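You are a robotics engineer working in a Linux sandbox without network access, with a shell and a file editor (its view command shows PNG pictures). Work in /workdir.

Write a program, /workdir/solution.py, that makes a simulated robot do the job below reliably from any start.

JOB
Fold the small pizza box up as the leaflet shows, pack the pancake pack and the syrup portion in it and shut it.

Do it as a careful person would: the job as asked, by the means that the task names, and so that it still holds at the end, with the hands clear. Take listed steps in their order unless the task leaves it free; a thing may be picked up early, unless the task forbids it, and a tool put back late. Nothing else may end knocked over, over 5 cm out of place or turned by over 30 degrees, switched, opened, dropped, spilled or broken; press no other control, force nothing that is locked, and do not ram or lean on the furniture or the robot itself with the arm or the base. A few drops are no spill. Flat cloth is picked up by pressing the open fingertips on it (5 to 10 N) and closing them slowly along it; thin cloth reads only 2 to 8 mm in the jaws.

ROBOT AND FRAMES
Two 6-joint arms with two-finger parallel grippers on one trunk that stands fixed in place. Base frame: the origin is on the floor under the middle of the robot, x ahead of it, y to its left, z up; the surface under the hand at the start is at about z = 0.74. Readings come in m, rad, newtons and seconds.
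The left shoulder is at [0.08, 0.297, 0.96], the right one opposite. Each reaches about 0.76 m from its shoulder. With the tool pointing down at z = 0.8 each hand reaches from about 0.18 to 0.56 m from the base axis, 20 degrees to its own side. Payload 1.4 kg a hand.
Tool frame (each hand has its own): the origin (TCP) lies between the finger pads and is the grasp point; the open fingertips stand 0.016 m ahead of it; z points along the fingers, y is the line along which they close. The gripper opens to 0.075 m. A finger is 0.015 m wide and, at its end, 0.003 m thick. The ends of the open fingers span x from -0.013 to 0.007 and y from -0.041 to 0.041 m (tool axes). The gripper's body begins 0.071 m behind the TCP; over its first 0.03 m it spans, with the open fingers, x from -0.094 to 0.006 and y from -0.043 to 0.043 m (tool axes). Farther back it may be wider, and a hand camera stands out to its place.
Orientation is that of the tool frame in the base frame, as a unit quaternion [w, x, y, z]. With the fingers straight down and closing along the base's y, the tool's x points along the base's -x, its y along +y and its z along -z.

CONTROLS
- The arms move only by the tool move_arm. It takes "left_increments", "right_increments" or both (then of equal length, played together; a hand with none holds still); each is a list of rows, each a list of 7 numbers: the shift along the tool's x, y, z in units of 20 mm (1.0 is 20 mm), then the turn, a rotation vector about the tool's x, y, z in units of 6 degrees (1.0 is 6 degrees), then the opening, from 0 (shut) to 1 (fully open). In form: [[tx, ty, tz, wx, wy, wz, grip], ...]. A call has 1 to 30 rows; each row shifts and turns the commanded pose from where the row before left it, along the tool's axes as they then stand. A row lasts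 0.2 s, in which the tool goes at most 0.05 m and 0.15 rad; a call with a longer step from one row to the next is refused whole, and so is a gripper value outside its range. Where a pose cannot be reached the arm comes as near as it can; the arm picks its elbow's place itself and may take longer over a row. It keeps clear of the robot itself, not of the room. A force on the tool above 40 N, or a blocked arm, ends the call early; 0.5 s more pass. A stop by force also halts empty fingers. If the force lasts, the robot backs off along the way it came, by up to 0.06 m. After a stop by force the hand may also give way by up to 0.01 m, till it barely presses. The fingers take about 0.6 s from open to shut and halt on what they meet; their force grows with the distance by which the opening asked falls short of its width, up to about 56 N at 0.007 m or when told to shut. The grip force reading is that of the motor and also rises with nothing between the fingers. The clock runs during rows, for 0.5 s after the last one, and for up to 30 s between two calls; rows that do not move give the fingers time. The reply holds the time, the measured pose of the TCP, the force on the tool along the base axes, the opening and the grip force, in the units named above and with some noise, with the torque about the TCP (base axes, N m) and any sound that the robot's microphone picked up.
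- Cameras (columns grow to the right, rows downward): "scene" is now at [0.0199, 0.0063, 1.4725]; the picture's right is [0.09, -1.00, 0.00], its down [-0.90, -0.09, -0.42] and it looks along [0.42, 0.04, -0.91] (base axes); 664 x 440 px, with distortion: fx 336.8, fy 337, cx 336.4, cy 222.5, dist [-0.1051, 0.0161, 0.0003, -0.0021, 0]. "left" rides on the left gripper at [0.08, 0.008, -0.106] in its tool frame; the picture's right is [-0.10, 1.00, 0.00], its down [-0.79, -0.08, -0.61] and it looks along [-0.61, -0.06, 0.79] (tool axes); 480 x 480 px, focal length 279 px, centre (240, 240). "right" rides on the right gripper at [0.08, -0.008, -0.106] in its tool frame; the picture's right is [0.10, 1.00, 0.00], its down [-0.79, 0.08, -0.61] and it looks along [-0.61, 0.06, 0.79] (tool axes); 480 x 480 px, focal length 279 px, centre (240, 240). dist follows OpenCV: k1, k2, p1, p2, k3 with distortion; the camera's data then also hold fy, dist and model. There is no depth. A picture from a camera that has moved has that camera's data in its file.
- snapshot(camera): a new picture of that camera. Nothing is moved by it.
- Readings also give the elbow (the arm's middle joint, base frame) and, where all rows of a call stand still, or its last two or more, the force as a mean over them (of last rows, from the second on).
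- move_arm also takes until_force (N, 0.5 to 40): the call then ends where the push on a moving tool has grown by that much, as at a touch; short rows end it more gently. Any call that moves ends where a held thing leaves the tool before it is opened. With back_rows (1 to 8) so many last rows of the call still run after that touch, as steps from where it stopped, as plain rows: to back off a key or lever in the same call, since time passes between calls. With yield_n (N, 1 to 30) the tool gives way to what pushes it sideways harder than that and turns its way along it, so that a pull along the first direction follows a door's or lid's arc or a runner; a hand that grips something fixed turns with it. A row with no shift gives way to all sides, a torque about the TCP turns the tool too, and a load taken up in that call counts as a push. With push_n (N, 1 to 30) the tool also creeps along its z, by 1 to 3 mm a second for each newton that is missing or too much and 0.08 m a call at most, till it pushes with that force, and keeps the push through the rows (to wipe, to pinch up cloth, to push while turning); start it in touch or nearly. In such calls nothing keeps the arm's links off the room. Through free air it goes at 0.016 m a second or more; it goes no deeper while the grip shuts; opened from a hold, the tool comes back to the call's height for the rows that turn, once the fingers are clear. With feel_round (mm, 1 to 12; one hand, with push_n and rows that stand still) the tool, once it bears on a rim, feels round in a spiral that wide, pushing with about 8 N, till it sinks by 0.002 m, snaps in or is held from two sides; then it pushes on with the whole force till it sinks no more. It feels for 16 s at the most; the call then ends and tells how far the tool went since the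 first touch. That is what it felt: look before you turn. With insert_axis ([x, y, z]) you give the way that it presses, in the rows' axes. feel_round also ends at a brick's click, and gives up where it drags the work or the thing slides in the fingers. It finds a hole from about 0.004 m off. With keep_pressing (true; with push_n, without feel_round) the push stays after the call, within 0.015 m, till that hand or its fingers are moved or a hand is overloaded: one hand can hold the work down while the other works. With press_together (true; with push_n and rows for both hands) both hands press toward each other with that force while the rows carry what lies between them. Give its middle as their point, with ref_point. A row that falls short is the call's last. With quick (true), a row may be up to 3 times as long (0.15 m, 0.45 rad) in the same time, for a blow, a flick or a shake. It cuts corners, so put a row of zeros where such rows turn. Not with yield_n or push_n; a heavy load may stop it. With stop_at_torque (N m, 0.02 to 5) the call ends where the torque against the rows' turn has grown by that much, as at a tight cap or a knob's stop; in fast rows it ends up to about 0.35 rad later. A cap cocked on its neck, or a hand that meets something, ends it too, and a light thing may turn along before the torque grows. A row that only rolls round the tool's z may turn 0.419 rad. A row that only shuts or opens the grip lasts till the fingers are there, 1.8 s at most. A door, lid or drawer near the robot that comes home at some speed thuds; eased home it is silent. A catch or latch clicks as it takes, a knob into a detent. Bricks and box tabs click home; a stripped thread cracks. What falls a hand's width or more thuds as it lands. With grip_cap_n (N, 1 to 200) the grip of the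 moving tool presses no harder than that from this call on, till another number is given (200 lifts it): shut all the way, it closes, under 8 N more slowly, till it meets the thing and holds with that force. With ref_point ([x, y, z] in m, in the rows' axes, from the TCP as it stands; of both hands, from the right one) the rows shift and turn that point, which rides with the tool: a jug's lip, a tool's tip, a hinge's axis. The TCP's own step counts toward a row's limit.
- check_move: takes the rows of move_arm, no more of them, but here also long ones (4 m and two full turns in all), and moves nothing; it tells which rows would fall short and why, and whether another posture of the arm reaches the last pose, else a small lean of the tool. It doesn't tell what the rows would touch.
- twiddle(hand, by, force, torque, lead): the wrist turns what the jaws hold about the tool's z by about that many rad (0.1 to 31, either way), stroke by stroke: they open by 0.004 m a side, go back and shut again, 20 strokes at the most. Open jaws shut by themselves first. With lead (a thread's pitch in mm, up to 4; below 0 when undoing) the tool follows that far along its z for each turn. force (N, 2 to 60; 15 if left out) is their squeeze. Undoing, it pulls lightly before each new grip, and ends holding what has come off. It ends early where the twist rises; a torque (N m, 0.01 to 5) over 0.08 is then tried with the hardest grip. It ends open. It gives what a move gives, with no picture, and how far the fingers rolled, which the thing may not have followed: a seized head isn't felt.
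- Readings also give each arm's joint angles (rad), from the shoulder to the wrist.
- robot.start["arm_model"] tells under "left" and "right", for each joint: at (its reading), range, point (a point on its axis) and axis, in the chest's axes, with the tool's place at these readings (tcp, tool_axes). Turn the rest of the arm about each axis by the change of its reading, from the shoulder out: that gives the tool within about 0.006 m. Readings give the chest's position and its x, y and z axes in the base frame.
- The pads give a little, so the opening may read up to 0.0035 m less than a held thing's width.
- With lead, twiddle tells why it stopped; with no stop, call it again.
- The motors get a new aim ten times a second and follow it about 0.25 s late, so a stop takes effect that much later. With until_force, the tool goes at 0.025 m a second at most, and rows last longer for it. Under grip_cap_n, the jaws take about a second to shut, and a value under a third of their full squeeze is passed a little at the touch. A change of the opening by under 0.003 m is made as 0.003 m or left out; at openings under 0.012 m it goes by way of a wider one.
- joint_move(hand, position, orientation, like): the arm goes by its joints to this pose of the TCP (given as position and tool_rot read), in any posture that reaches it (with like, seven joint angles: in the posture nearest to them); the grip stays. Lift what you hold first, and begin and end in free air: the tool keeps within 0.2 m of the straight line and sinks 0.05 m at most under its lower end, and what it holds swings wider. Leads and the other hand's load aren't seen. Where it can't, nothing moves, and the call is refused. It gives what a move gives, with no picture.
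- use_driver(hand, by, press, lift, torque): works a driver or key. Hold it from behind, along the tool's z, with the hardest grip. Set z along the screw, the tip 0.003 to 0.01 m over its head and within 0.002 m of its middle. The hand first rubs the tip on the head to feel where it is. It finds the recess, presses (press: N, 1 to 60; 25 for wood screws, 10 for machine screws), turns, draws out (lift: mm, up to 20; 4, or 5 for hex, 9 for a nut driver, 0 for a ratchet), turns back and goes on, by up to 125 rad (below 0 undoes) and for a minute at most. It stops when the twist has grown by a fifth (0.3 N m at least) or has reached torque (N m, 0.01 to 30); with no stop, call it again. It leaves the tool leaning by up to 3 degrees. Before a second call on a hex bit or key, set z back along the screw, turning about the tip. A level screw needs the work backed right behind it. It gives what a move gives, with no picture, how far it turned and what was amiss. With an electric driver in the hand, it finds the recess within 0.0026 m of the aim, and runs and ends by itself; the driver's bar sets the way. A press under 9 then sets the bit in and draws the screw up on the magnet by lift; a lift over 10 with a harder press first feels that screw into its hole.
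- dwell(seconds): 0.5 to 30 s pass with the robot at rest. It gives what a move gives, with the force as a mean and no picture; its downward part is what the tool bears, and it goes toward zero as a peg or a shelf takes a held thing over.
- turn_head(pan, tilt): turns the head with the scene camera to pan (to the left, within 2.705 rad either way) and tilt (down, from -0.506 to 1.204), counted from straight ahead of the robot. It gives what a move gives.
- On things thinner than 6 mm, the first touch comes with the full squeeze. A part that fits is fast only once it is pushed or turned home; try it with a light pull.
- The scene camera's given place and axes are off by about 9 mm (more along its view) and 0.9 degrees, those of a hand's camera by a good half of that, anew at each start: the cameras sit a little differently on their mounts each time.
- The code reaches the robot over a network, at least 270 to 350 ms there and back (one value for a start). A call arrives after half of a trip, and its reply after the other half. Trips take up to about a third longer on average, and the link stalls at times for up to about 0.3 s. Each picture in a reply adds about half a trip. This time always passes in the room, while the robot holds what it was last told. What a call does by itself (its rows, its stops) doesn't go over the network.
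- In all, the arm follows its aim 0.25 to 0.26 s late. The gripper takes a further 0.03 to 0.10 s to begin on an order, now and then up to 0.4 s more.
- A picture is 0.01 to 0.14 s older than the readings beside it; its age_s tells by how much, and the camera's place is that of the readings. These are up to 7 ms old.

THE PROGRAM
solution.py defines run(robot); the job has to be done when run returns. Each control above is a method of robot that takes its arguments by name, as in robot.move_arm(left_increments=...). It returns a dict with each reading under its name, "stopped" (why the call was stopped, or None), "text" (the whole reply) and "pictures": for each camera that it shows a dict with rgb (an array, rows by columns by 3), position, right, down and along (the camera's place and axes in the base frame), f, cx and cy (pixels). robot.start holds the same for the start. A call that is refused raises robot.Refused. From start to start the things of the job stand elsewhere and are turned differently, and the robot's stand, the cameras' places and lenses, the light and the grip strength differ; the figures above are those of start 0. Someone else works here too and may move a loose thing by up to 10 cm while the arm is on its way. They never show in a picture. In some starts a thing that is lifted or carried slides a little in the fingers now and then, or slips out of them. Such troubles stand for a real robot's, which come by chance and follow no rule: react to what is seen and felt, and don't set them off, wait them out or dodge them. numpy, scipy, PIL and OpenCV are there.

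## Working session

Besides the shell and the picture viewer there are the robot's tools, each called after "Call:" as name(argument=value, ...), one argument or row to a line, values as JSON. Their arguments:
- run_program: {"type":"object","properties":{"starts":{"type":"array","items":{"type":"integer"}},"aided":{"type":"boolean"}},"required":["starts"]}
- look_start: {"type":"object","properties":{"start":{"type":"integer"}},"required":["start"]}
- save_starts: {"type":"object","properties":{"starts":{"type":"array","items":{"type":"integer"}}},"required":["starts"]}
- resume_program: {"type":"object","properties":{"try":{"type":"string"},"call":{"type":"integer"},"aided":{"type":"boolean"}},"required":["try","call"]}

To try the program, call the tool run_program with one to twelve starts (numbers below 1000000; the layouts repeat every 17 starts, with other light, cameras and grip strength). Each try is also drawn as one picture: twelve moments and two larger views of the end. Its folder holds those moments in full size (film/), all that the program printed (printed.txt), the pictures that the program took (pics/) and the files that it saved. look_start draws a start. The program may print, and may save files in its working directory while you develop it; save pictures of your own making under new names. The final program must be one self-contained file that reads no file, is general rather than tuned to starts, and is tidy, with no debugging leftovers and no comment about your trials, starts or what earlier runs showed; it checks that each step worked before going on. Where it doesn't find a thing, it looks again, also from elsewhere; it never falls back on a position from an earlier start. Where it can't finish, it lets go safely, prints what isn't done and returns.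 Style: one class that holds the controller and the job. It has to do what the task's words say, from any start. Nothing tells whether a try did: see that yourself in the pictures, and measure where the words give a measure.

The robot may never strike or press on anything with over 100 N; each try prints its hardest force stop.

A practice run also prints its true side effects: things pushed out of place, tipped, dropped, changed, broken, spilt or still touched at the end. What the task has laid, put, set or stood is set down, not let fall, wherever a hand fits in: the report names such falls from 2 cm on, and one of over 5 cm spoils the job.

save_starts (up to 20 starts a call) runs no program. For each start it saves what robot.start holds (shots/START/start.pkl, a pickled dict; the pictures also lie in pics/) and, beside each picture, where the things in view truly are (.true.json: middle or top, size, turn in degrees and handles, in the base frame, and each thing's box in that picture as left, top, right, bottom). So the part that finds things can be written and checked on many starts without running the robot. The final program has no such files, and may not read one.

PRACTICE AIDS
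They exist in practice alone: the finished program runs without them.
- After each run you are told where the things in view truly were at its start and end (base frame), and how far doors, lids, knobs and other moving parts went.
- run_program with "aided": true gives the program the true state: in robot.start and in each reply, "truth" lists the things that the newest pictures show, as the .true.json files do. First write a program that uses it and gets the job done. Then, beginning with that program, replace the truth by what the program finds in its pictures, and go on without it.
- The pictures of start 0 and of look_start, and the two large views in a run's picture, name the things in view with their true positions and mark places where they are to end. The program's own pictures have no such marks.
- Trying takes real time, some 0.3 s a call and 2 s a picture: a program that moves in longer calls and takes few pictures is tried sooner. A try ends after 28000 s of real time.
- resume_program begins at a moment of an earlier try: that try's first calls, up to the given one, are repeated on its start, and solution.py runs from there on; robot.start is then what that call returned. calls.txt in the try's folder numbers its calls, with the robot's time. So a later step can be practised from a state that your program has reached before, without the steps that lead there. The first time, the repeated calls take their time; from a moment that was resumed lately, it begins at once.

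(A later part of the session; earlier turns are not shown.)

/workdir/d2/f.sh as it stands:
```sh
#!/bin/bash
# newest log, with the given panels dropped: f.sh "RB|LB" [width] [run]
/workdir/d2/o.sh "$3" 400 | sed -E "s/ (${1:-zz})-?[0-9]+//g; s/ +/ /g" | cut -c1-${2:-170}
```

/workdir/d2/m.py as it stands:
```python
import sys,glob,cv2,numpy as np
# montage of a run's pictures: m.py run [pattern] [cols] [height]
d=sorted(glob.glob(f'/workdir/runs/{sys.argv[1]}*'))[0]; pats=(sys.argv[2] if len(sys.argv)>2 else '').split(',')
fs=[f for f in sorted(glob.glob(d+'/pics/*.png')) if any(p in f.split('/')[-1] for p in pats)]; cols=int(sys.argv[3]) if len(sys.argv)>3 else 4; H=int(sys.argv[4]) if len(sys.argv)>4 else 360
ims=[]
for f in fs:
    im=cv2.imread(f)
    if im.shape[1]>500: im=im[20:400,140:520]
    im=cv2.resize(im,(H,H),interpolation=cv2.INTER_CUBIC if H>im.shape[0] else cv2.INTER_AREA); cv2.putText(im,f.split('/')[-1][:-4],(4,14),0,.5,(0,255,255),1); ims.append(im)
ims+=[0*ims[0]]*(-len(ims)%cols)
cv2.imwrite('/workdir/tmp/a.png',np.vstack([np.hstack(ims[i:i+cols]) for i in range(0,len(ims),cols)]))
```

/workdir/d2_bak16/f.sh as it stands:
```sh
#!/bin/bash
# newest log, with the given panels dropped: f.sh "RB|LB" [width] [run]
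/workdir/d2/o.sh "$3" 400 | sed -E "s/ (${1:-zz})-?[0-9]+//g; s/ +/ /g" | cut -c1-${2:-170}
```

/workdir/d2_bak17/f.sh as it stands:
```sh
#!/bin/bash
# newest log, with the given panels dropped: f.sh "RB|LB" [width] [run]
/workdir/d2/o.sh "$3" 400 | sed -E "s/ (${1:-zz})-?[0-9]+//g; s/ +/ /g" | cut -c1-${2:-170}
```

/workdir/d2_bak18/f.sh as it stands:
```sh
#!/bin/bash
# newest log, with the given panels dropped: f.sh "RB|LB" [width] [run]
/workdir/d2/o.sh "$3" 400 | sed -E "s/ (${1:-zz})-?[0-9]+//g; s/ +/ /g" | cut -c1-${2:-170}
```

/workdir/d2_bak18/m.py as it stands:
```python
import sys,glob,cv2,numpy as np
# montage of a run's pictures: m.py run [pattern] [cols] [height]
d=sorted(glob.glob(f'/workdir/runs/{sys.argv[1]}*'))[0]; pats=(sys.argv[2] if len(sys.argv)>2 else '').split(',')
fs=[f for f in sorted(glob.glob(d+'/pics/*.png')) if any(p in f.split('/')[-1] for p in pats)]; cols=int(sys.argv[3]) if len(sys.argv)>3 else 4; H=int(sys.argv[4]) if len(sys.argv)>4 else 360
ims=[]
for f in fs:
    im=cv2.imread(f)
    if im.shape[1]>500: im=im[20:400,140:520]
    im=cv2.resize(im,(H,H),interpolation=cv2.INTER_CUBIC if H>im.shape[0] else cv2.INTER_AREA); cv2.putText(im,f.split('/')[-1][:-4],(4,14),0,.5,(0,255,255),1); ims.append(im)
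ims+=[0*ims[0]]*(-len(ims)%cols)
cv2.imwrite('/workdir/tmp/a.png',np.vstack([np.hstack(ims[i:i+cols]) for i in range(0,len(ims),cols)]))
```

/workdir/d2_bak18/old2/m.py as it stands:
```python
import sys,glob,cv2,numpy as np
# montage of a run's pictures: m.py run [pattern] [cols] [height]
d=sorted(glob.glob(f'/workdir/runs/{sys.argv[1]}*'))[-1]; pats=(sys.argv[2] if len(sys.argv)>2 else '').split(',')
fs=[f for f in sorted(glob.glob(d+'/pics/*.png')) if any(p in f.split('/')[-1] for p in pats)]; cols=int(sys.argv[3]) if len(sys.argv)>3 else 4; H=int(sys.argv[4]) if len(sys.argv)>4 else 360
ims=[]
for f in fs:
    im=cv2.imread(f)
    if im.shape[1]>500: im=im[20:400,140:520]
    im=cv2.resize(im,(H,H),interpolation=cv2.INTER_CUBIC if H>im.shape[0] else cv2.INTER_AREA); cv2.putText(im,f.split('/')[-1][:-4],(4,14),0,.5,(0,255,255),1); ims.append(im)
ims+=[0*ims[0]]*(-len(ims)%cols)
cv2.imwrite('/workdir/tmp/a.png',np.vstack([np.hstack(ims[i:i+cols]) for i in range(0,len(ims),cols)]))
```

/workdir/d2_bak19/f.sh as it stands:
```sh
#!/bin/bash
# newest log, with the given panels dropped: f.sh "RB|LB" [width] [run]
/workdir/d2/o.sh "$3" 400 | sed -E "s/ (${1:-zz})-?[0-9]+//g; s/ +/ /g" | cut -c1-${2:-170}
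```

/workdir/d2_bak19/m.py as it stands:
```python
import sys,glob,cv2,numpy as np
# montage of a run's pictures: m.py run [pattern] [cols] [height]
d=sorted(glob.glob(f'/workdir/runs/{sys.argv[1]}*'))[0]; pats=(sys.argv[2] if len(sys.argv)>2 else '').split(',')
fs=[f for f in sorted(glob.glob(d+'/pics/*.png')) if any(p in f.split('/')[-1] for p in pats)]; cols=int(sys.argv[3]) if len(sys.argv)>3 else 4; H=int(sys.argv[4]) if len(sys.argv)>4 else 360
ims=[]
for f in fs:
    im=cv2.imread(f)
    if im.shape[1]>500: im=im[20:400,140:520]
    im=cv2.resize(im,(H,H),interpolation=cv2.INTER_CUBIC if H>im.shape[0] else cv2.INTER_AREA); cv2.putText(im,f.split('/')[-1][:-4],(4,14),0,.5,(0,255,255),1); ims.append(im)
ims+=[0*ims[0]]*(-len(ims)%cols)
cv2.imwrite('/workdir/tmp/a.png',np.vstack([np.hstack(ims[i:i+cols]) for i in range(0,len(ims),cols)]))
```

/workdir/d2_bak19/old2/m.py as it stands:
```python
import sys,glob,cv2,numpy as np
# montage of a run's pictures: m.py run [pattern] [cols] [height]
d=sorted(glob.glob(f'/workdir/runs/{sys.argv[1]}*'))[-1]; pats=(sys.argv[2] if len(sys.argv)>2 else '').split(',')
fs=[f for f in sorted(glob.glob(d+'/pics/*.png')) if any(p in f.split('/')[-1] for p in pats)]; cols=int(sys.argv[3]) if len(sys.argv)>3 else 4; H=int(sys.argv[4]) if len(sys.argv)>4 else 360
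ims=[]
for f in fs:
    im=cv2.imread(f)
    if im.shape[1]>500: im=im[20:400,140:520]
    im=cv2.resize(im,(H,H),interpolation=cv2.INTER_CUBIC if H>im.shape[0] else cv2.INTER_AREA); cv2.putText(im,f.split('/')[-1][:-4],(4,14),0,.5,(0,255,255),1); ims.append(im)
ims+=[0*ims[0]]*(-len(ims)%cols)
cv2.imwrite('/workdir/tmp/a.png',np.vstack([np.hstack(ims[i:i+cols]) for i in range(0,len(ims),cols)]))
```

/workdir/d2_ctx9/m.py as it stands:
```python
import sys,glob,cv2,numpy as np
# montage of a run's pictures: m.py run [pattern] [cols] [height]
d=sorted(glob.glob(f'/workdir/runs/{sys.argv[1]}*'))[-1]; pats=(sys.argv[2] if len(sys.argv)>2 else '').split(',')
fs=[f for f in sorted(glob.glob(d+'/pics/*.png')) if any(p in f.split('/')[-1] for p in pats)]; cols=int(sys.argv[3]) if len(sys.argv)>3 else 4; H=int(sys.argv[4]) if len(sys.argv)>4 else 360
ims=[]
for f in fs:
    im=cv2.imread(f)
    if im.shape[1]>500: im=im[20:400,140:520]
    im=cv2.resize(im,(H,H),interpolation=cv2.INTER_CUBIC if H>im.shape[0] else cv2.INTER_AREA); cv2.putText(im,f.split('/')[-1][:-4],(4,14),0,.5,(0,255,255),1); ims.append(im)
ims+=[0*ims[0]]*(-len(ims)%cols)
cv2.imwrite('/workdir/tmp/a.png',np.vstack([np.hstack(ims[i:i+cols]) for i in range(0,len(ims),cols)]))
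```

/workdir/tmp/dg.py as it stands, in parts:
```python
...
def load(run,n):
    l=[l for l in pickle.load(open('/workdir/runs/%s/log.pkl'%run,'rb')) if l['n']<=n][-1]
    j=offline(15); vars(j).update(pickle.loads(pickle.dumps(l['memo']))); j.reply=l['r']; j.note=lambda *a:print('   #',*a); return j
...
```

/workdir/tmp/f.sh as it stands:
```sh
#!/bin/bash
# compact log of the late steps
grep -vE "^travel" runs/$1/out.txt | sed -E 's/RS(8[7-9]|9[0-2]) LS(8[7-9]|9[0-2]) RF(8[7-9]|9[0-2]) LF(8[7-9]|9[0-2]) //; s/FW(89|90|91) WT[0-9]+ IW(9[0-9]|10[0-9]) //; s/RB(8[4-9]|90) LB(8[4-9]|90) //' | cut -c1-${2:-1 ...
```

```bash
cd /workdir; python3 d2/m.py 131_start27 547_,548_,549_,554_ 2 560; python3 - <<'E'
import pickle,numpy as np
np.set_printoptions(precision=1,suppress=True,linewidth=200)
L=pickle.load(open('runs/131_start27/log.pkl','rb'))
for l in L:
    if l['n'] in (423,438,444,527,535) and l.get('memo'):
        m=l['memo']; c,B=m['box']
        t=m['tr']
        print(l['n'],l.get('tag'),{k:(((np.array(t[k]['centre'])*1000-c)@B),t[k]['yaw'],t[k].get('tilt'),t[k].get('size')) for k in t if 'pan' in k or 'syr' in k})
        if l.get('tag'): print(m['aim']['right'][1].T@B)
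E
```

```text
423 None {'pancake pack': (array([-27.6,  13.6,  14. ]), -97.0, 0, [0.115, 0.052, 0.022]), 'syrup portion': (array([-60.6, 354.1,   9. ]), -162.0, 0, [0.048, 0.048, 0.018])}
423 None {'pancake pack': (array([-27.6,  13.7,  14. ]), -97.0, 0, [0.115, 0.052, 0.022]), 'syrup portion': (array([-60.8, 354.2,   9. ]), -162.0, 0, [0.048, 0.048, 0.018])}
438 carry {'pancake pack': (array([-27.6,  14.4,  14. ]), -97.0, 0, [0.115, 0.052, 0.022]), 'syrup portion': (array([34.6,  7.9, 29. ]), 101.0, 1, [0.048, 0.048, 0.018])}
[[-1.   0.   0.2]
 [-0.   1.  -0. ]
 [-0.2  0.  -1. ]]
444 None {'pancake pack': (array([-25.8,  15.6,  14. ]), -96.0, 0, [0.115, 0.052, 0.022]), 'syrup portion': (array([-61.3, 353.8,   9. ]), -162.0, 0, [0.048, 0.048, 0.018])}
444 None {'pancake pack': (array([-27.8,  14.7,  14. ]), -96.0, 0, [0.115, 0.052, 0.022]), 'syrup portion': (array([-59.8, 353.3,   9. ]), -162.0, 0, [0.048, 0.048, 0.018])}
527 carry {'pancake pack': (array([-26.8,  14.5,  14. ]), -95.0, 0, [0.115, 0.052, 0.022]), 'syrup portion': (array([41.4,  4.5, 28. ]), 58.0, 1, [0.048, 0.048, 0.018])}
[[-1.   0.   0.2]
 [-0.   1.  -0. ]
 [-0.2  0.  -1. ]]
535 None {'pancake pack': (array([-26.9,  14.1,  14. ]), -95.0, 0, [0.115, 0.052, 0.022]), 'syrup portion': (array([-59. , 352.6,   9. ]), -162.0, 0, [0.048, 0.048, 0.018])}
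535 None {'pancake pack': (array([-26.9,  14.1,  14. ]), -95.0, 0, [0.115, 0.052, 0.022]), 'syrup portion': (array([-58.5, 352.6,   9. ]), -162.0, 0, [0.048, 0.048, 0.018])}
```

View /workdir/tmp/a.png

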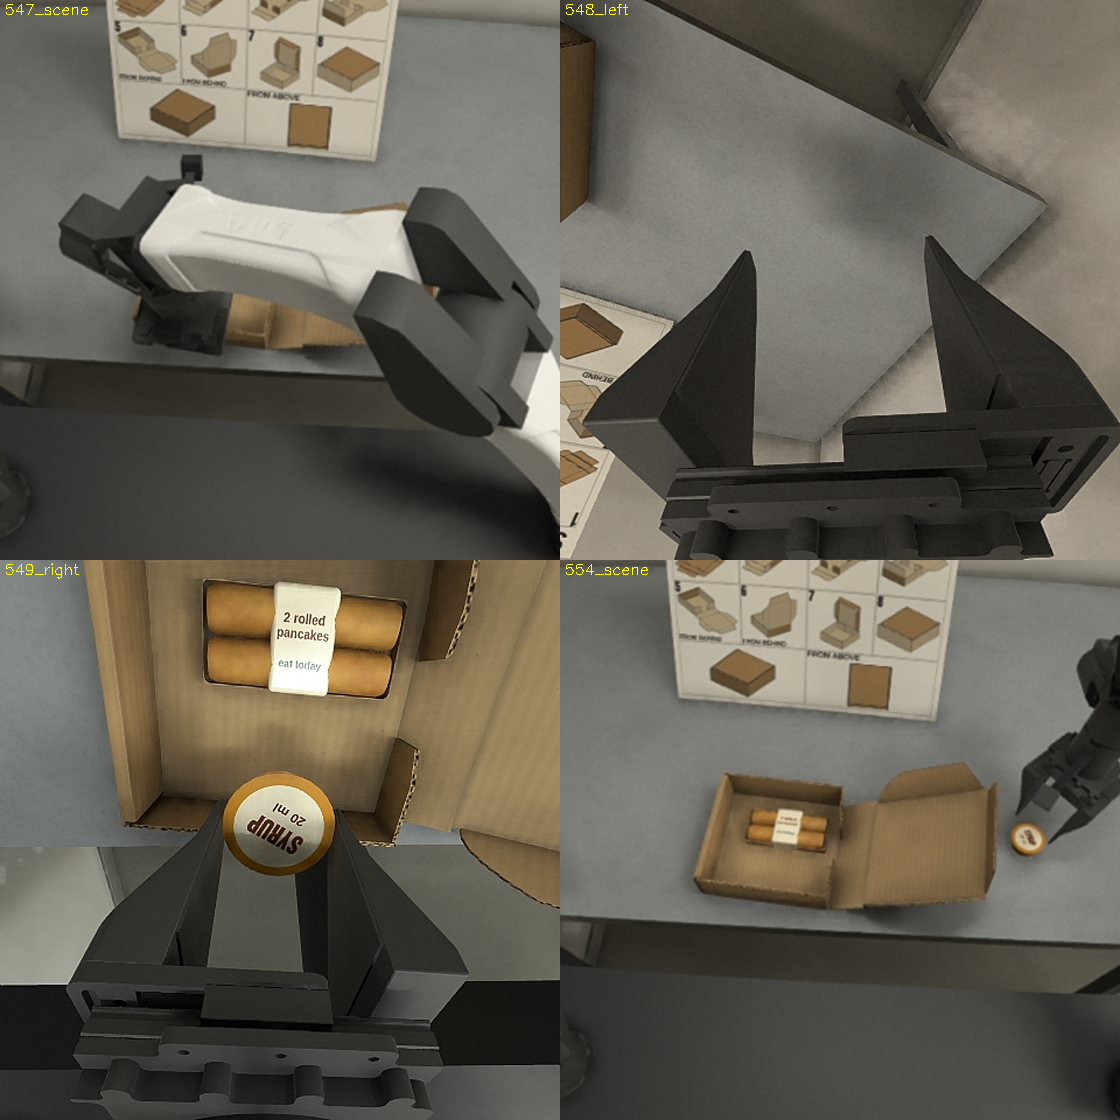

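```bash
cd /workdir; cat d2/f_plan.py; for d in runs/131_start*; do grep -E "^carry" $d/out.txt | tail -1 | cut -c1-70; done; grep -E "^carry" runs/126_start3/out.txt | cut -c1-100
```

```text
    # ---- Choosing how to do a thing, and where on the table

    def choose(self, way, busy=None, enough=20):
        """The room, the option and the rows of the first option with enough room, else of the one with most.

        `busy` holds the rows that the other hand goes through meanwhile; the hand itself then counts as at its path's end.
        """
        best = -np.inf, None, None
        for option in way.options:
            rows = self.rows(way.hand, sum(way.make(*option), []))
            room = min(self.room({way.hand: columns(rows, 0)}).values())
            if busy and room > best[0]:
                mine = rows[-1:] if len(busy) > 1 else rows
                room = min(room, self.room({way.hand: columns(mine, 0), self.other(way.hand): columns(busy, 0)})["arms"] + 3)
            if room > best[0]:
                best = room, option, rows
            if room >= enough:
                break
        return best

    def other(self, hand):
        return self.front if hand == self.back else self.back

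    def room_for(self, work, hold=None):
        """The room for some manoeuvres of one hand and for the other hand's hold, and the rows of the former."""
        rooms, options, _ = zip(*map(self.choose, work))
        rows = sum((self.rows(way.hand, sum(way.make(*option)[:way.held], [])) for way, option in zip(work, options) if way.held != 0), [])
        return min(*rooms, self.choose(hold, rows)[0] if hold else 99), rows

    def approach(self, way, busy=None, cap=200):
        """Brings the hand to the start of a manoeuvre and gives its parts, made from a fresh look at things."""
        for _ in range(4):
            room, option, rows = self.choose(way, busy or [self.aim[self.other(way.hand)]])
            self.note("choose", round(room)) if room < 8 else 0
            if room < -12:
                raise Mishap("there is no room")
            far = np.linalg.norm(rows[0][0] - self.aim[way.hand][0]) > 30
            self.travel(way.hand, way.make(*option)[0][0], cap=cap)
            if far:
                self.see()
            parts = way.make(*option)
            rows = self.rows(way.hand, sum(parts, []))
            if np.linalg.norm(rows[0][0] - self.aim[way.hand][0]) < 12 and self.margin({way.hand: rows}) > -20:
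                return parts
        raise Mishap("things keep moving")

    def room_at(self, way, origins, axes, enough=30):
        """Roughly, the room for a manoeuvre with the box at each of many places."""
        best, mirror = np.full(len(origins), -99.0), mirroring(self.box[1])
        for option in way.options:
            left = best < enough
            if left.any():
                p, R, wrench, width = columns(extremes(self.rows(way.hand, sum(way.make(*option), []), ROOM)), 0)
                turned = lambda v: v @ axes[left].swapaxes(1, 2)
                p, wrench = origins[left, None] + turned(p), np.concatenate([turned(wrench[:, :3]), mirror[1] * turned(wrench[:, 3:])], -1)
                room = self.room({way.hand: (p, axes[left, None] @ R * mirror, wrench, np.broadcast_to(width, p.shape[:-1]))})
                best[left] = np.maximum(best[left], np.min(list(room.values()), 0))
        return best

    def card_room(self, origins, axes):
        """How far the card keeps from the leaflet, the things and the robot, and its floor from the table's edge."""
        card = np.concatenate([t + CARD[name] @ Q.T for name, (t, Q) in placements(self.angle, ROOM).items()])
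        card = origins[:, None] + card @ axes.swapaxes(1, 2)
        room = [self.off_leaflet(card), card[..., 0] - np.where(card[..., 2] > 830, 180, 105), (card[:, :len(CARD["floor"])] - self.edge[0]) @ self.edge[1] + 10]
        return np.min([part.min(1) for part in room + [self.off_thing(name, card) for name in self.things]], 0)

    def drags(self):
        """The holds with which the box can be slid: on the tray's front, on a raised side, or else on the flat card."""
        if self.tray:
            return [self.tray_hold()]
        names = [name for name in ("RS", "LS") if self.angle[name] > 55] or [name for name in ("RS", "LS") if self.angle[name] > 15]
        drags = [Way(hand, lambda name, *how: side_grip(name, self.angle[name], *how), [(name, y * end, lean * end)])
                 for name in names for hand, end in ((self.back, 1), (self.front, -1)) for y, lean in ((10, 15), (40, 28))]
        pins = [Way(hand, lambda *how: [pin(*how, 6, 60), UNPIN], [(vec(x, 30 * end, 3), down(-90 * end + swing, 15))])
                for hand, end in ((self.back, 1), (self.front, -1)) for x in (0, -45) for swing in (-40 * end, 0)]
        roomy = lambda ways, least: [way for way in ways if self.choose(way)[0] > least]
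        return roomy(drags, 2) or roomy(drags, -5) or roomy(pins, -5)

    def better_place(self, jobs, enough):
        """A drag, and the places and turns through which it takes the box to more room; None if there is none.

        Each job is some work and a hold, and room for any one of them will do.
        """
        (origin, axes), here = self.box, max(self.room_for(*job)[0] for job in jobs)
        drags = here < enough and self.drags()
        if not drags:
            return None
        turns = 0 if isinstance(drags[0].options[0][0], np.ndarray) else 10
        grid = np.array(product(range(-13, 14), range(-12, 13), range(-turns, turns + 1)))
        origins, frames = origin + grid * (20, 25, 0), turn(Z, 8 * grid[:, 2]) @ axes
        aside = lambda p: np.abs(p * mirroring(axes) - (410, 70, TABLE))
        near = (aside(origins) < np.maximum((135, 160, 1), aside(origin) + 1)).all(1) & (frames[:, 0, 0] < max(-0.68, axes[0, 0] + 0.01)) | (np.abs(grid) < 2).all(1)
        grid, origins, frames = grid[near], origins[near], frames[near]
        card, start = self.card_room(origins, frames), np.abs(grid).sum(1).argmin()
        a, b = cKDTree(grid).query_pairs(1.8, output_type="ndarray").T
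        costs, before = [], []
        for drag in drags:
            p, R, wrench, width = self.rows(drag.hand, drag.make(*drag.options[0])[0], ROOM)[-1]
            reach = self.room_at(Way(drag.hand, lambda: [[step(p, R, width=width)]], [()]), origins, frames)
            toll = 0.45 + np.maximum(12 - card, 0) / 3 + np.maximum(14 - reach, 0) / 3
            graph = coo_matrix((np.linalg.norm(grid[a] - grid[b], axis=1) * (toll[a] + toll[b]) / 2, (a, b)), (len(grid),) * 2)
            for found, part in zip((costs, before), dijkstra(graph, False, start, True)):
                found.append(part)
        cost, best = np.min(costs, 0), (here + 2, None)
        for work, hold in jobs:
            room = np.minimum(card + 5, 30)
            for way in work + [hold] * bool(hold):
                left = room - cost > max(best[0], -40)
                room[~left] = -np.inf
                room[left] = np.minimum(room[left], self.room_at(way, origins[left], frames[left]))
            for _ in range(24):
                i = (room - cost).argmax()
                if min(room[i], 20) - cost[i] > best[0]:
                    self.box = origins[i], frames[i]
                    best = max(best, (min(room[i], self.room_for(work, hold)[0], 20) - cost[i], i), key=lambda pair: pair[0])
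                    room[np.abs(grid - grid[i]).max(1) < 2] = -np.inf
        self.box, route = (origin, axes), [best[1]]
        if best[1] is None:
            return None
        self.note("place", round(here), "->", round(best[0] + cost[best[1]]), "cost", round(cost[best[1]]), grid[best[1]])
        which = np.argmin(costs, 0)[best[1]]
        while route[-1] != start:
            route.append(before[which][route[-1]])
        return drags[which], origins[route[::-1]], 8 * grid[route[::-1], 2]

    def place(self, *jobs):
        """Slides the box over the table till there is room for one of these jobs."""
        for enough in (12, 4, 0, -5):
            found = self.better_place(jobs, enough)
            if not found:
                return
            drag, origins, spins = found
            hand, release = drag.hand, []
            self.park(self.other(hand))
            if not self.tray:
                grip, release = self.approach(drag)
                self.move(hand, grip, tag="drag")
            (origin, axes), (p, R, wrench, width) = self.box, self.aim[hand]
            if np.linalg.norm(origin - origins[0]) < 15 and self.width(hand) > 0.8:
                stops = np.c_[origins, spins]
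                stops = np.concatenate([np.linspace(a, b, 4)[1:] for a, b in zip(stops, stops[1:])] + [stops[-1:]] * 2)
                force = min(-3, wrench[2]) * (Z - 0.45 * unit(origins[-1] - origins[-2]))
                rows = [(goal + Q @ (p - origin), Q @ R, np.r_[force, 0 * Z], width) for goal, Q in zip(stops[:, :3], turn(Z, stops[:, 3]))]
                self.box = origins[-1], turn(Z, spins[-1]) @ axes
                if not self.play({hand: rows}, TRAY_GRIP if self.tray else 200, "slide"):
                    raise Mishap("the box is stuck")
            if release:
                self.move(hand, release)
            name = drag.options[0][0]
            self.see(**{name: max(35, self.angle[name])} if isinstance(name, str) else {})
carry[450] r[40 7 12] e[-3 1 3] F[2 1 -3] w47/8 | box[372 94] y168 RS8
carry[424] r[43 5 11] e[0 -1 2] F[1 0 -3] w47/4 | box[418 84] y171 RS8
carry[369] r[45 8 9] e[2 2 0] F[0 -1 -2] w47/6 | box[402 48] y162 RS89
carry[524] r[43 6 13] e[0 0 4] F[0 1 -3] w47/6 | box[463 32] y152 RS89
carry[458] r[46 9 7] e[3 3 -2] F[0 2 -3] w48/3 | box[359 117] y177 RS8
carry[380] r[44 8 5] e[1 2 -4] F[1 3 -4] w47/7 | box[397 65] y168 RS89
carry[381] r[39 5 14] e[-4 -1 5] F[2 4 -4] w47/4 | box[423 93] y167 RS
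carry[527] r[42 1 25] e[-1 -5 16] F[0 1 -7] w47/7 | box[378 121] y175 
carry[390] r[44 6 9] e[1 0 0] F[-1 0 -4] w47/6 | box[384 -97] y8 LS89 
carry[585] r[44 7 10] e[1 1 1] F[0 0 -5] w47/6 | box[369 92] y169 RS89
carry[379] l[-3 -299 85] e[2 2 -6] F[-1 0 1] w52/5 | box[415 160] y169 RS89 LS90 RF90 LF90 RB83 LB88
carry[383] l[-25 12 11] e[3 1 2] F[-1 1 -3] w52/5 | box[415 160] y169 RS89 LS90 RF90 LF90 RB83 LB88 
carry[395] r[-86 446 86] e[0 1 -5] F[-1 0 1] w47/6 | box[415 160] y169 RS89 LS90 RF90 LF90 RB83 LB88
carry[401] r[34 5 30] e[-4 -1 21] F[0 -3 -10] w47/6 | box[415 160] y169 RS89 LS90 RF90 LF90 RB83 LB8
```

```bash
cd /workdir; cat d2/d_ctl.py; sed -n 50,81p d2/b_path.py; sed -n 275,291p d2/c_vision.py
```

```text
class PizzaBoxJob:
    def __init__(self, robot):
        self.robot, self.reply = robot, robot.start
        self.flaws = dict(USUAL_FLAWS)
        self.skew = {name: np.zeros(6) for name in ("scene", *HANDS)}  # true less given pose of each camera
        self.front, self.back = HANDS  # the hands at the front wall's end and at the lid's
        self.leaflet = self.edge = None
        self.calibrated = self.locked = self.jolted = self.shut = False
        self.clicks, self.share, self.inset, self.nip = 0, 1, INSET, 0
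        self.worked = set()  # the creases that have been bent
        self.wanted = None  # the thing that is being fetched
        self.tray = None  # the waypoint at which the front hand holds the front wall, while it does
        self.box, self.angle = ROOM, dict.fromkeys(CREASES, 0.0)
        self.things, self.packed = {}, {}  # the poses of those on the table, and of those in the box in its frame
        self.command, self.aim, self.mount, self.unsure = {}, {}, {}, set()
        for hand in HANDS:
            self.adopt(hand)
            (p, R), (c, C) = self.read(hand), given_pose(robot.start["pictures"][hand])
            self.mount[hand] = (c - p) @ R, R.T @ C
        self.unsure.clear()

    # ---- Moving the arms

    def read(self, hand):
        w, *xyz = self.reply[hand + "_tool_rot"]
        R = Rotation.from_quat([*xyz, w]).as_matrix()
        return 1000 * vec(*self.reply[hand + "_position"]) + R @ TIP, R

    def width(self, hand):
        return 1000 * self.reply[hand + "_grip_width"]

    def laden(self, hand):
        return bool(self.wanted) and abs(self.width(hand) - SIZES[self.wanted][1]) < 12

    def pose(self, hand):
        return true_pose(hand, self.flaws[hand], *self.read(hand))

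    def tip(self, hand):
        """Where a hand's fingertips are in the box's frame."""
        return (self.pose(hand)[0] - self.box[0]) @ self.box[1]

    def adopt(self, hand):
        """Takes the readings for the command, which is roughly right after a stop."""
        width = self.aim[hand][3] if hand in self.aim else min(OPEN, self.width(hand))
        self.command[hand] = self.read(hand)
        self.aim[hand] = (*self.pose(hand), np.zeros(6), width)
        self.unsure.add(hand)

    def room(self, poses):
        """How many mm the arms keep from their limits, each other and what stands around, along the poses' last axis."""
        room, balls, n = {}, [], len(HULL)
        off_plate = lambda b: (np.hypot(np.maximum(b[..., 0] - 170, 0), np.maximum(b[..., 2] - 866, 0)) - GUARD[:, 4]).min(-1)
        for hand, (p, R, wrench, width) in poses.items():
            q, spare = motor_angles(hand, self.flaws[hand], p, R)
            b = hull(hand, p, R, width)
            balls.append(guard(hand, q))
            room[hand, "reach"] = 3 * spare
            room[hand, "joints"] = 150 * np.minimum(q - LIMITS[0], LIMITS[1] - q).min(-1)
            room[hand, "table"] = (b[..., 2] - TABLE - RADII)[..., :n - 1].min(-1)
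            room[hand, "plate"] = off_plate(balls[-1])
            if np.abs(wrench[..., :3]).max() > 5:
                q = wound_up(hand, q, wrench)
                room[hand, "force"] = np.minimum(off_plate(guard(hand, q)), 8 + 150 * np.minimum(q - LIMITS[0], LIMITS[1] - q).min(-1))
                room[hand, "strain"] = 125 - np.linalg.norm(forward(hand, q)[0][3][0] - p, axis=-1)
            if self.leaflet:
                room[hand, "leaflet"] = (self.off_leaflet(b) - RADII).min(-1)
                room[hand, "edge"] = np.where(p[..., 2] < TABLE + 8, ((b[..., n::len(FINGERS), :] - self.edge[0]) @ self.edge[1]).min(-1), 99)
            for name in self.things.keys() - {self.wanted}:
                room[hand, name] = (self.off_thing(name, b) - RADII).min(-1)
        if len(balls) > 1:
            gaps = np.linalg.norm(balls[0][..., None, :] - balls[1][..., None, :, :], axis=-1)
            room["arms"] = (gaps - GUARD[:, 4] - GUARD[:, 4:]).min((-1, -2))
        return {key: value.min(-1) for key, value in room.items()}

    def goods(self):
        """The poses in the room of the things to pack, wherever they are."""
        return self.things | {name: (self.box[0] + self.box[1] @ p, self.box[1] @ R) for name, (p, R) in self.packed.items()}

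    def off_leaflet(self, points):
        origin, axes, size = self.leaflet
        return np.linalg.norm(np.maximum(np.abs((points - origin) @ axes) - size, 0), axis=-1)

    def off_thing(self, name, points):
        (origin, axes), half = self.goods()[name], SIZES[name] / 2
        return np.linalg.norm(np.maximum(np.abs((points - origin) @ axes - half * Z) - half, 0), axis=-1)

    def margins(self, rows):
        """The room along rows for one or both hands, the other hand staying where it is."""
        n = max(map(len, rows.values()))
        room = self.room({hand: columns(rows.get(hand, [self.aim[hand]]), n) for hand in HANDS})
        return {key: value for key, value in room.items() if key == "arms" or key[0] in rows}

    def margin(self, rows):
        return min(self.margins(rows).values())

    def rows(self, hand, path, frame=None):
        """The rows of a path from its own first waypoint on."""
        return sample(self.aim[hand], [dict(path[0], rows=1)] + path[1:], frame or self.box)

    def move(self, hand, path, cap=200, tag="", **other):
        """Follows waypoints in the box's frame, the other hand keeping step with its own."""
        if not self.play({h: sample(self.aim[h], mine, self.box) for h, mine in {hand: path, **other}.items()}, cap, tag):
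            raise Mishap("a hand was stopped")

    def play(self, rows, cap=200, tag=""):
        """The soft joints are wound up beyond each pose by as much as gives the forces asked for."""
        self.audit(rows)
        n, goals = max(map(len, rows.values())), {}
        for hand, mine in rows.items():
            p, R, wrench, width = columns(mine, n)
            q = wound_up(hand, motor_angles(hand, self.flaws[hand], p, R)[0], wrench)
            goals[hand] = list(zip(*forward(hand, np.clip(q, *LIMITS))[0][3], np.minimum(width, OPEN)))
            self.aim[hand] = mine[-1]
        table, source = {hand: [] for hand in rows}, []
        for i in range(n):
            legs = {}
            for hand in rows:
                (p0, R0), (p1, R1, _) = self.command[hand], goals[hand][i]
                legs[hand] = p1 - R1 @ TIP - p0 + R0 @ TIP, logm(R0.T @ R1)
            k = 1 + int(max(max(np.linalg.norm(d) / 48, np.linalg.norm(w) / 0.145) for d, w in legs.values()))
            source += [i] * k
            for hand, (d, w) in legs.items():
                for j in range(k):
                    shift = (self.command[hand][1] @ expm(w * j / k)).T @ d / k
                    table[hand].append([*map(float, np.r_[shift / 20, np.degrees(w) / k / 6, goals[hand][i][2] / OPEN])])
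                self.command[hand] = goals[hand][i][:2]
        for i in range(0, len(source), 30):
            self.reply = self.robot.move_arm(grip_cap_n=cap, **{hand + "_increments": part[i:i + 30] for hand, part in table.items()})
            self.clicks += "click" in self.reply.get("heard", "")
            if self.reply["stopped"] or any("out of reach" in key for key in self.reply):
                self.show(rows, tag, True)
                return self.carry_on(rows, source[i:], cap)
        self.show(rows, tag, False)
        return True

    def carry_on(self, rows, source, cap):
        """After a stop. Plays the rest of the rows if all that happened is that open jaws lost touch with the card."""
        aims, loss = dict(self.aim), re.search(r"row (\d+) \((\w+) hand\): the held thing left", self.reply["stopped"] or "")
        for hand in HANDS:
            self.adopt(hand)
        if not loss:
            return False
        rest = {hand: rows.get(hand, [])[source[int(loss[1]) - 1]:] or [aims[hand]] for hand in HANDS}
        return rest[loss[2]][0][3] > 0 and self.play(rest, cap)

    def reseat(self, hand):
        """After a stop the command's whereabouts are lost; a move by the joints in free air sets it anew."""
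        p, R = self.read(hand)
        *xyz, w = Rotation.from_matrix(R).as_quat()
        for shift in (10 * Z, 15 * X, 15 * np.sign(FOOT[hand][1]) * Y):
            try:
                self.reply = self.robot.joint_move(hand=hand, position=((p + shift - R @ TIP) / 1000).tolist(), orientation=[w, *xyz],
                                                   like=self.reply[hand + "_joint angles"])
            except self.robot.Refused:
                continue
            self.adopt(hand)
            self.command[hand] = p + shift, R
            self.unsure.discard(hand)
            return

    def clearance(self, hand, rows):
        """For each row, how far the hand and the forearm stay from the card and the table."""
        card = np.concatenate([t + CARD[name] @ Q.T for name, (t, Q) in placements(self.angle, self.box).items()])
        p, R, width = columns(rows, len(rows), (0, 1, 3))
        balls, radii = hull(hand, p, R, width), RADII
        if self.laden(hand):
            ends = vec(-1, 1)[:, None] * (SIZES[self.wanted][0] / 2 - 20) * R[:, None, :, 0]
            balls, radii = np.concatenate([balls, p[:, None] + ends], 1), np.r_[radii, 25, 25]
        return (np.minimum(cKDTree(card).query(balls)[0], balls[..., 2] - TABLE) - radii).min(1)

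    def route(self, hand, start, end):
        """Rows through free air: away from the start, across by the joints, and in to the end."""
        rest = (*forward(hand, np.radians([0, 10, -10, 65, 0, 0]))[0][3], np.zeros(6), end[3])

        def across(a, b):
            q0, q1 = inverse(hand, *a[:2])[0], inverse(hand, *b[:2])[0]
            n = 2 + int(max(np.abs(q1 - q0).max() / 0.11, np.linalg.norm(b[0] - a[0]) / 38))
            return [(p, R, np.zeros(6), end[3]) for p, R in zip(*forward(hand, np.linspace(q0, q1, n)[1:])[0][3])]

        def exits(row):
            ways = [[step(by=up * Z - back * row[1][:, 2], speed=25)]
                    for up, back in ((0, 0), (30, 0), (0, 40), (70, 0), (40, 50), (120, 0), (0, 100), (80, 80), (180, 0))]
            ways += [[step(by=-back * row[1][:, 2], speed=25), step(by=up * Z, speed=25)] for up, back in ((90, 70), (130, 110))]
            ways = [sample(row, way, ROOM) for way in ways]
            floor, room = min(self.clearance(hand, [row])[0], 25) - 6, min(self.margin({hand: [row]}), 10) - 6
            return [way for way in ways if self.clearance(hand, way).min() >= floor and self.margin({hand: way}) >= room] or ways[:1]

        options = [(leave, via, enter) for leave in exits(start) for enter in exits(end) for via in ([], [rest])]
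        best = None
        for leave, via, enter in sorted(options, key=lambda o: len(o[0]) + 14 * len(o[1]) + len(o[2])):
            stops = [leave[-1], *via, enter[-1]]
            middle = sum((across(a, b) for a, b in zip(stops, stops[1:])), [])
            room = min(self.clearance(hand, middle).min() - 15, self.margin({hand: middle}))
            if best is None or room > best[0]:
                best = room, leave + middle + enter[-2::-1] + [end]
            if room >= 12:
                break
        self.note("route", round(best[0]), len(best[1])) if best[0] < 8 else 0
        return best[1]

    def travel(self, hand, goal, frame=None, cap=200):
        if hand == self.front:
            self.free_tray()
        for _ in range(2):
            if hand in self.unsure:
                if self.aim[hand][0][2] < TABLE + 75:
                    self.play({hand: sample(self.aim[hand], [step(by=Z * (TABLE + 80 - self.aim[hand][0][2]))], ROOM)}, cap)
                self.reseat(hand)
            if not self.play({hand: self.route(hand, self.aim[hand], self.rows(hand, [goal], frame)[0])}, cap, "travel"):
                raise Mishap("the way is blocked")
            if np.linalg.norm(self.read(hand)[0] - self.command[hand][0]) < 14:
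                return
            self.note("astray", I(self.read(hand)[0] - self.command[hand][0]))
            self.adopt(hand)

    def park(self, *hands):
        for hand in hands:
            side = np.sign(FOOT[hand][1])
            goal = step(vec(270, 420 * side, 960), down(30 * side, 5), width=OPEN)
            if np.linalg.norm(self.aim[hand][0] - goal["p"]) > 25:
                self.travel(hand, goal, ROOM)
    c, s = np.cos(np.radians(angle)), np.sin(np.radians(angle))
    return out * c + Z * s, Z * c - out * s


ROOM = (0 * X, np.eye(3))
TABLE_TOP = (vec(420, 0, TABLE), np.eye(3))
HANDS = ("left", "right")
OPEN = 75.0
TRAY_GRIP, SOFT_GRIP = 20, 5  # newtons
# The sides from which a hand's camera is aimed at things: swing, pitch and roll.
VIEWPOINTS = (0, 10, 0), (60, 10, 0), (35, 28, -25), (0, 10, -35), (-60, 10, 0), (-35, 28, 25), (0, 10, 35), (0, -15, 0), (0, 35, 0)
INSET = 19  # how far inside a crease a finger pins the card
NIPS = (13, 20), (13, 24), (21, 20)  # the squeeze and the press with which an edge is prised up, one after the other till it rises
AJAR = 18  # how far the lid may lean over the tray before its spring would slide the box


# A manoeuvre: the hand that does it, a function that gives the parts of its path, that function's choices of arguments,
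# and how many of the parts are done while the other hand holds the box (None for all).
Way = collections.namedtuple("Way", "hand make options held", defaults=[None])


def product(*choices):
    return list(itertools.product(*choices))


class Mishap(Exception):
    """A step went wrong and may be tried again."""


class Unfinished(Exception):
    """The job cannot go on."""

    for reach, gap in ((vec(240, 300, 36), vec(8, 15, 3)), (vec(10, 20, 4), vec(2, 4, 1))):
        poses = best + np.array(list(itertools.product(*[np.arange(-r, r + 0.1, g) for r, g in zip(reach, gap)])))
        axes = turn(Z, poses[:, 2])
        at = lambda image, points: pick(image, project(view, (poses * (1, 1, 0) + TABLE * Z)[:, None] + points @ axes.swapaxes(1, 2)))
        score = np.nan_to_num(np.clip(at(light, inner) - at(light, outer), -0.2, 0.2)).mean(1) / 0.2
        score += np.nan_to_num(np.minimum(at(drawings, face), 0.1)).mean(1) * 5
        best = poses[score.argmax()]
    axes = turn(Z, best[2]) @ lean
    return vec(*best[:2], TABLE) + axes @ vec(15, 0, length / 2), axes, vec(15, half, length / 2)


# The things to pack: their sizes, and points on their skins.
SIZES = {"pancake pack": vec(115, 52, 22), "syrup portion": vec(48, 48, 18)}
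SKINS = {"pancake pack": (CUBE + Z) * (56, 25, 10),
         "syrup portion": np.concatenate([turn(Z, np.arange(0, 360, 30)) @ point for point in (vec(24, 0, 18), vec(20, 0, 0))])}
# Their places in the box, and the headings of the hand that sets them there.
BERTHS = {"pancake pack": (vec(-30, 11, 0), (90, -90)), "syrup portion": (vec(43, 6, 0), (180, 0))}
```

```bash
cd /workdir; for s in 23 19 21; do echo "--- $s"; tmp/f.sh 131_start$s 170 | sed -n '/== shutting/,$p' | grep -vE "tight|choose|route" | sed -E 's/box\[[0-9 -]+\] y-?[0-9]+ //' ; done
```

```text
--- 23
  # == shutting the lid 527
take[533] l[0 -83 32] e[0 0 2] F[0 0 -1] w9/23 | BW28 RW63 LW64 FL62  
rise[540] r[-59 32 171] e[1 -3 1] F[-3 -2 0] w75/0 | BW90 LID20 RW63 LW64 FL62  
   see[544] BW90 LID20 RW63 LW64 FL62 sh0.99 
near[549] l[69 38 171] e[1 -1 0] F[0 0 0] w75/0 | BW90 LID20 RW63 LW64 FL62  
wings[550] r[-33 33 173] e[0 -1 3] F[2 -1 0] w75/0 l[51 37 173] e[-3 -3 1] F[-2 -1 0] w51/2 | BW90 LID20 RW114 LW108 FL62  
wings[551] r[-25 -26 128] e[9 -4 6] F[5 0 0] w75/0 l[50 -23 130] e[-4 -5 2] F[-2 0 -1] w51/2 | BW90 LID46 RW115 LW110 FL62  
wings[552] r[-20 -41 93] e[13 -4 4] F[-1 -3 -2] w75/0 l[55 -42 95] e[1 -8 -1] F[-2 0 -1] w51/2 | BW90 LID63 RW115 LW110 FL62  
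wings[553] r[-76 -20 121] e[3 0 -2] F[0 1 0] w75/0 l[84 -18 137] e[1 0 -2] F[1 0 0] w75/0 | BW90 LID76 RW87 LW87 FL62  
   see[556] BW90 LID76 RW87 LW87 FL62 sh0.98 
stop[561] r[1 94 29] e[1 -1 1] F[-1 -1 -1] w75/0 | BW90 LID76 RW87 LW87 FL62  
lip[566] l[2 -68 96] e[2 2 2] F[-4 0 -1] w75/0 | BW90 LID76 RW87 LW87 FL62  
shut[567] r[1 89 31] e[1 -4 3] F[0 -6 -1] w75/0 l[4 -53 70] e[4 -8 12] F[-5 5 -6] w60/2 | BW90 LID83 RW88 LW87 FL56  
  # MISHAP the lid has caught
   see[572] BW90 LID83 RW88 LW87 FL57 sh0.97 ERR  MOVED19
   see[575] BW90 LID83 RW88 LW87 FL57 sh0.97 ERR FL+10
   see[578] BW90 LID83 RW88 LW88 FL57 sh0.93 ERR BW+11 LID-11 FL+12
press[579] l[3 -79 54] e[3 -5 -2] F[2 0 -9] | BW90 LID88 RW88 LW88 FL9  
press[580] l[4 -79 52] e[4 -5 -4] F[3 0 -18] | BW90 LID88 RW88 LW88  
   see[584] BW90 LID88 RW88 LW88 FL24 sh0.69 ERR FL+43
END robot 1474 s, real 1968 s, cpu 219 s, calls 584
--- 19
  # == shutting the lid 453
take[460] l[0 -82 31] e[0 1 1] F[-1 1 0] w9/27 | BW27 RW64 LW64 FL57  
rise[467] r[-60 35 170] e[1 0 0] F[-4 -2 0] w75/0 | BW89 LID20 RW64 LW64 FL57  
   see[471] BW89 LID20 RW64 LW64 FL57 sh0.99 
near[476] l[67 39 171] e[-1 0 -1] F[2 0 0] w75/0 | BW89 LID20 RW64 LW64 FL57  
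wings[477] r[-31 35 169] e[2 1 -1] F[7 2 -1] w75/1 l[48 40 173] e[-6 0 1] F[-3 -1 1] w51/1 | BW89 LID20 RW115 LW112 FL57  
wings[478] r[-25 -24 128] e[8 -2 6] F[5 1 -2] w75/0 l[47 -22 131] e[-7 -5 3] F[-1 -1 0] w51/1 | BW90 LID45 RW117 LW113 FL57  
wings[479] r[-21 -39 94] e[12 -2 4] F[4 0 -2] w75/1 l[52 -41 96] e[-2 -7 0] F[-3 2 0] w51/2 | BW90 LID63 RW113 LW113 FL57  
wings[480] r[-79 -21 118] e[1 -1 -5] F[0 0 1] w75/0 l[84 -20 137] e[1 -2 -1] F[1 0 0] w75/0 | BW90 LID76 RW88 LW88 FL57  
   see[483] BW90 LID76 RW88 LW88 FL57 sh0.96 
stop[488] r[-1 95 28] e[-1 0 0] F[-1 -2 -1] w75/0 | BW90 LID76 RW88 LW88 FL57  
lip[493] l[0 -70 96] e[0 0 2] F[-1 -1 -1] w75/0 | BW90 LID75 RW87 LW88 FL57  
shut[494] r[-1 91 30] e[-1 -2 2] F[1 -5 1] w75/0 l[0 -56 69] e[0 -10 10] F[-1 7 -10] w60/2 r[-3 0 1] | BW90 LID83 RW88 LW88 FL60  
shut[495] r[-1 93 28] e[-1 0 0] F[1 0 0] w75/0 l[-2 -62 64] e[-2 -6 4] F[-2 2 -4] w75/0 | BW90 LID86 RW88 LW88 FL37  
shut[496] r[2 132 85] e[2 -1 -3] F[1 -1 0] w75/0 l[0 -59 108] e[0 -3 -3] F[0 -1 0] w75/0 | BW89 LID86 RW88 LW88 FL44  
   see[499] BW89 LID86 RW88 LW88 FL44 sh1.00 
  # MISHAP the flap is outside
   see[502] BW89 LID86 RW88 LW88 FL44 sh1.00 ERR  d[-3 0] y0.5
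reopen[506] l[-2 -137 111] e[-2 1 1] F[-1 -1 0] | BW84 LID67 RW87 LW88 FL45  
   see[508] BW84 LID67 RW87 LW87 FL45 sh0.98 
stop[513] r[0 96 28] e[0 1 0] F[0 -1 0] w75/0 | BW84 LID67 RW87 LW87 FL45  
lip[518] l[-2 -61 125] e[-2 -1 3] F[0 1 0] w75/0 | BW84 LID68 RW87 LW87 FL45  
shut[519] r[-1 88 30] e[-1 -5 2] F[-1 -4 2] w75/0 l[0 -41 60] e[0 5 2] F[0 3 -3] w60/1 | BW87 LID84 RW88 LW87 FL118  
shut[520] r[-1 92 28] e[-1 -1 0] F[0 0 -1] w75/0 l[0 -53 60] e[0 3 -1] F[2 -1 -1] w75/0 | BW88 LID90 RW88 LW87 FL89  
shut[521] r[2 131 86] e[2 -2 -2] F[0 0 1] w75/0 l[0 -55 107] e[0 1 -4] F[-1 1 1] w75/0 | BW88 LID90 RW88 LW87 FL89  
   see[524] BW88 LID90 RW88 LW87 FL89 sh1.00 ERR  MOVED13
press[529] l[-2 -75 54] e[-2 -1 -2] F[-1 0 -8] | BW88 LID92 RW88 LW88 FL88  
press[530] l[-1 -75 53] e[-1 -1 -3] F[0 0 -19] | BW88 LID92 RW88 LW88 FL86  
   see[533] BW88 LID92 RW88 LW88 FL86 sh0.98 
END robot 1316 s, real 1667 s, cpu 209 s, calls 533
--- 21
  # == shutting the lid 372
take[377] l[2 -84 31] e[2 -1 1] F[-1 0 0] w9/25 | BW24 RW66 LW69 FL62  
rise[384] r[-58 33 172] e[3 -2 2] F[-3 -1 0] w75/0 | BW88 LID20 RW66 LW69 FL62  
   see[388] BW88 LID20 RW66 LW69 FL62 sh0.97 
near[393] l[69 37 172] e[1 -2 0] F[0 0 0] w75/0 | BW88 LID20 RW66 LW69 FL62  
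wings[394] r[-27 33 172] e[7 0 2] F[1 -2 0] w75/0 l[49 39 175] e[-5 -2 2] F[-4 0 0] w51/1 | BW88 LID20 RW113 LW119 FL62  
wings[395] r[-22 -24 128] e[11 -2 6] F[1 -2 0] w75/0 l[45 -22 135] e[-9 -5 7] F[-3 -1 -1] w51/1 | BW90 LID44 RW114 LW120 FL62  
wings[396] r[-18 -38 91] e[16 -2 2] F[3 0 -2] w75/0 l[52 -43 97] e[-2 -8 1] F[-1 1 -1] w51/1 | BW90 LID63 RW108 LW122 FL62  
wings[397] r[-75 -20 122] e[5 0 -2] F[0 0 1] w75/0 l[86 -21 136] e[4 -3 -3] F[1 0 0] w75/0 | BW84 LID61 RW87 LW87 FL62  
   see[400] BW84 LID61 RW87 LW87 FL62 sh0.93 
stop[405] r[1 97 29] e[1 2 1] F[-1 -2 0] w75/0 | BW84 LID61 RW87 LW87 FL62  
lip[410] l[0 -53 141] e[0 -1 4] F[1 -1 -1] w75/0 | BW84 LID61 RW87 LW87 FL62  
shut[411] r[0 84 34] e[0 -9 6] F[0 -4 0] w75/0 l[4 -39 63] e[4 7 5] F[-1 2 -2] w60/1 | BW87 LID81 RW88 LW87 FL119  
shut[412] r[2 92 30] e[2 -1 2] F[0 0 0] w75/0 l[4 -55 59] e[4 1 -2] F[0 0 -2] w74/0 | BW88 LID90 RW88 LW87 FL90  
shut[413] r[3 133 86] e[3 0 -2] F[0 1 0] w75/0 l[4 -55 109] e[4 0 -2] F[0 -1 0] w74/0 | BW88 LID90 RW88 LW87 FL90  
   see[416] BW88 LID90 RW88 LW87 FL90 sh1.00 ERR FL-11 MOVED15
   see[420] BW88 LID90 RW88 LW88 FL90 sh0.99 ERR FL-11
press[421] l[2 -77 51] e[2 -3 -5] F[0 0 -8] | BW89 LID91 RW88 LW88 FL89  
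press[422] l[3 -79 49] e[3 -5 -7] F[1 0 -17] | BW89 LID91 RW88 LW88 FL88  
   see[425] BW89 LID91 RW88 LW88 FL88 sh0.98 ERR FL-10
END robot 1053 s, real 1436 s, cpu 187 s, calls 425
```

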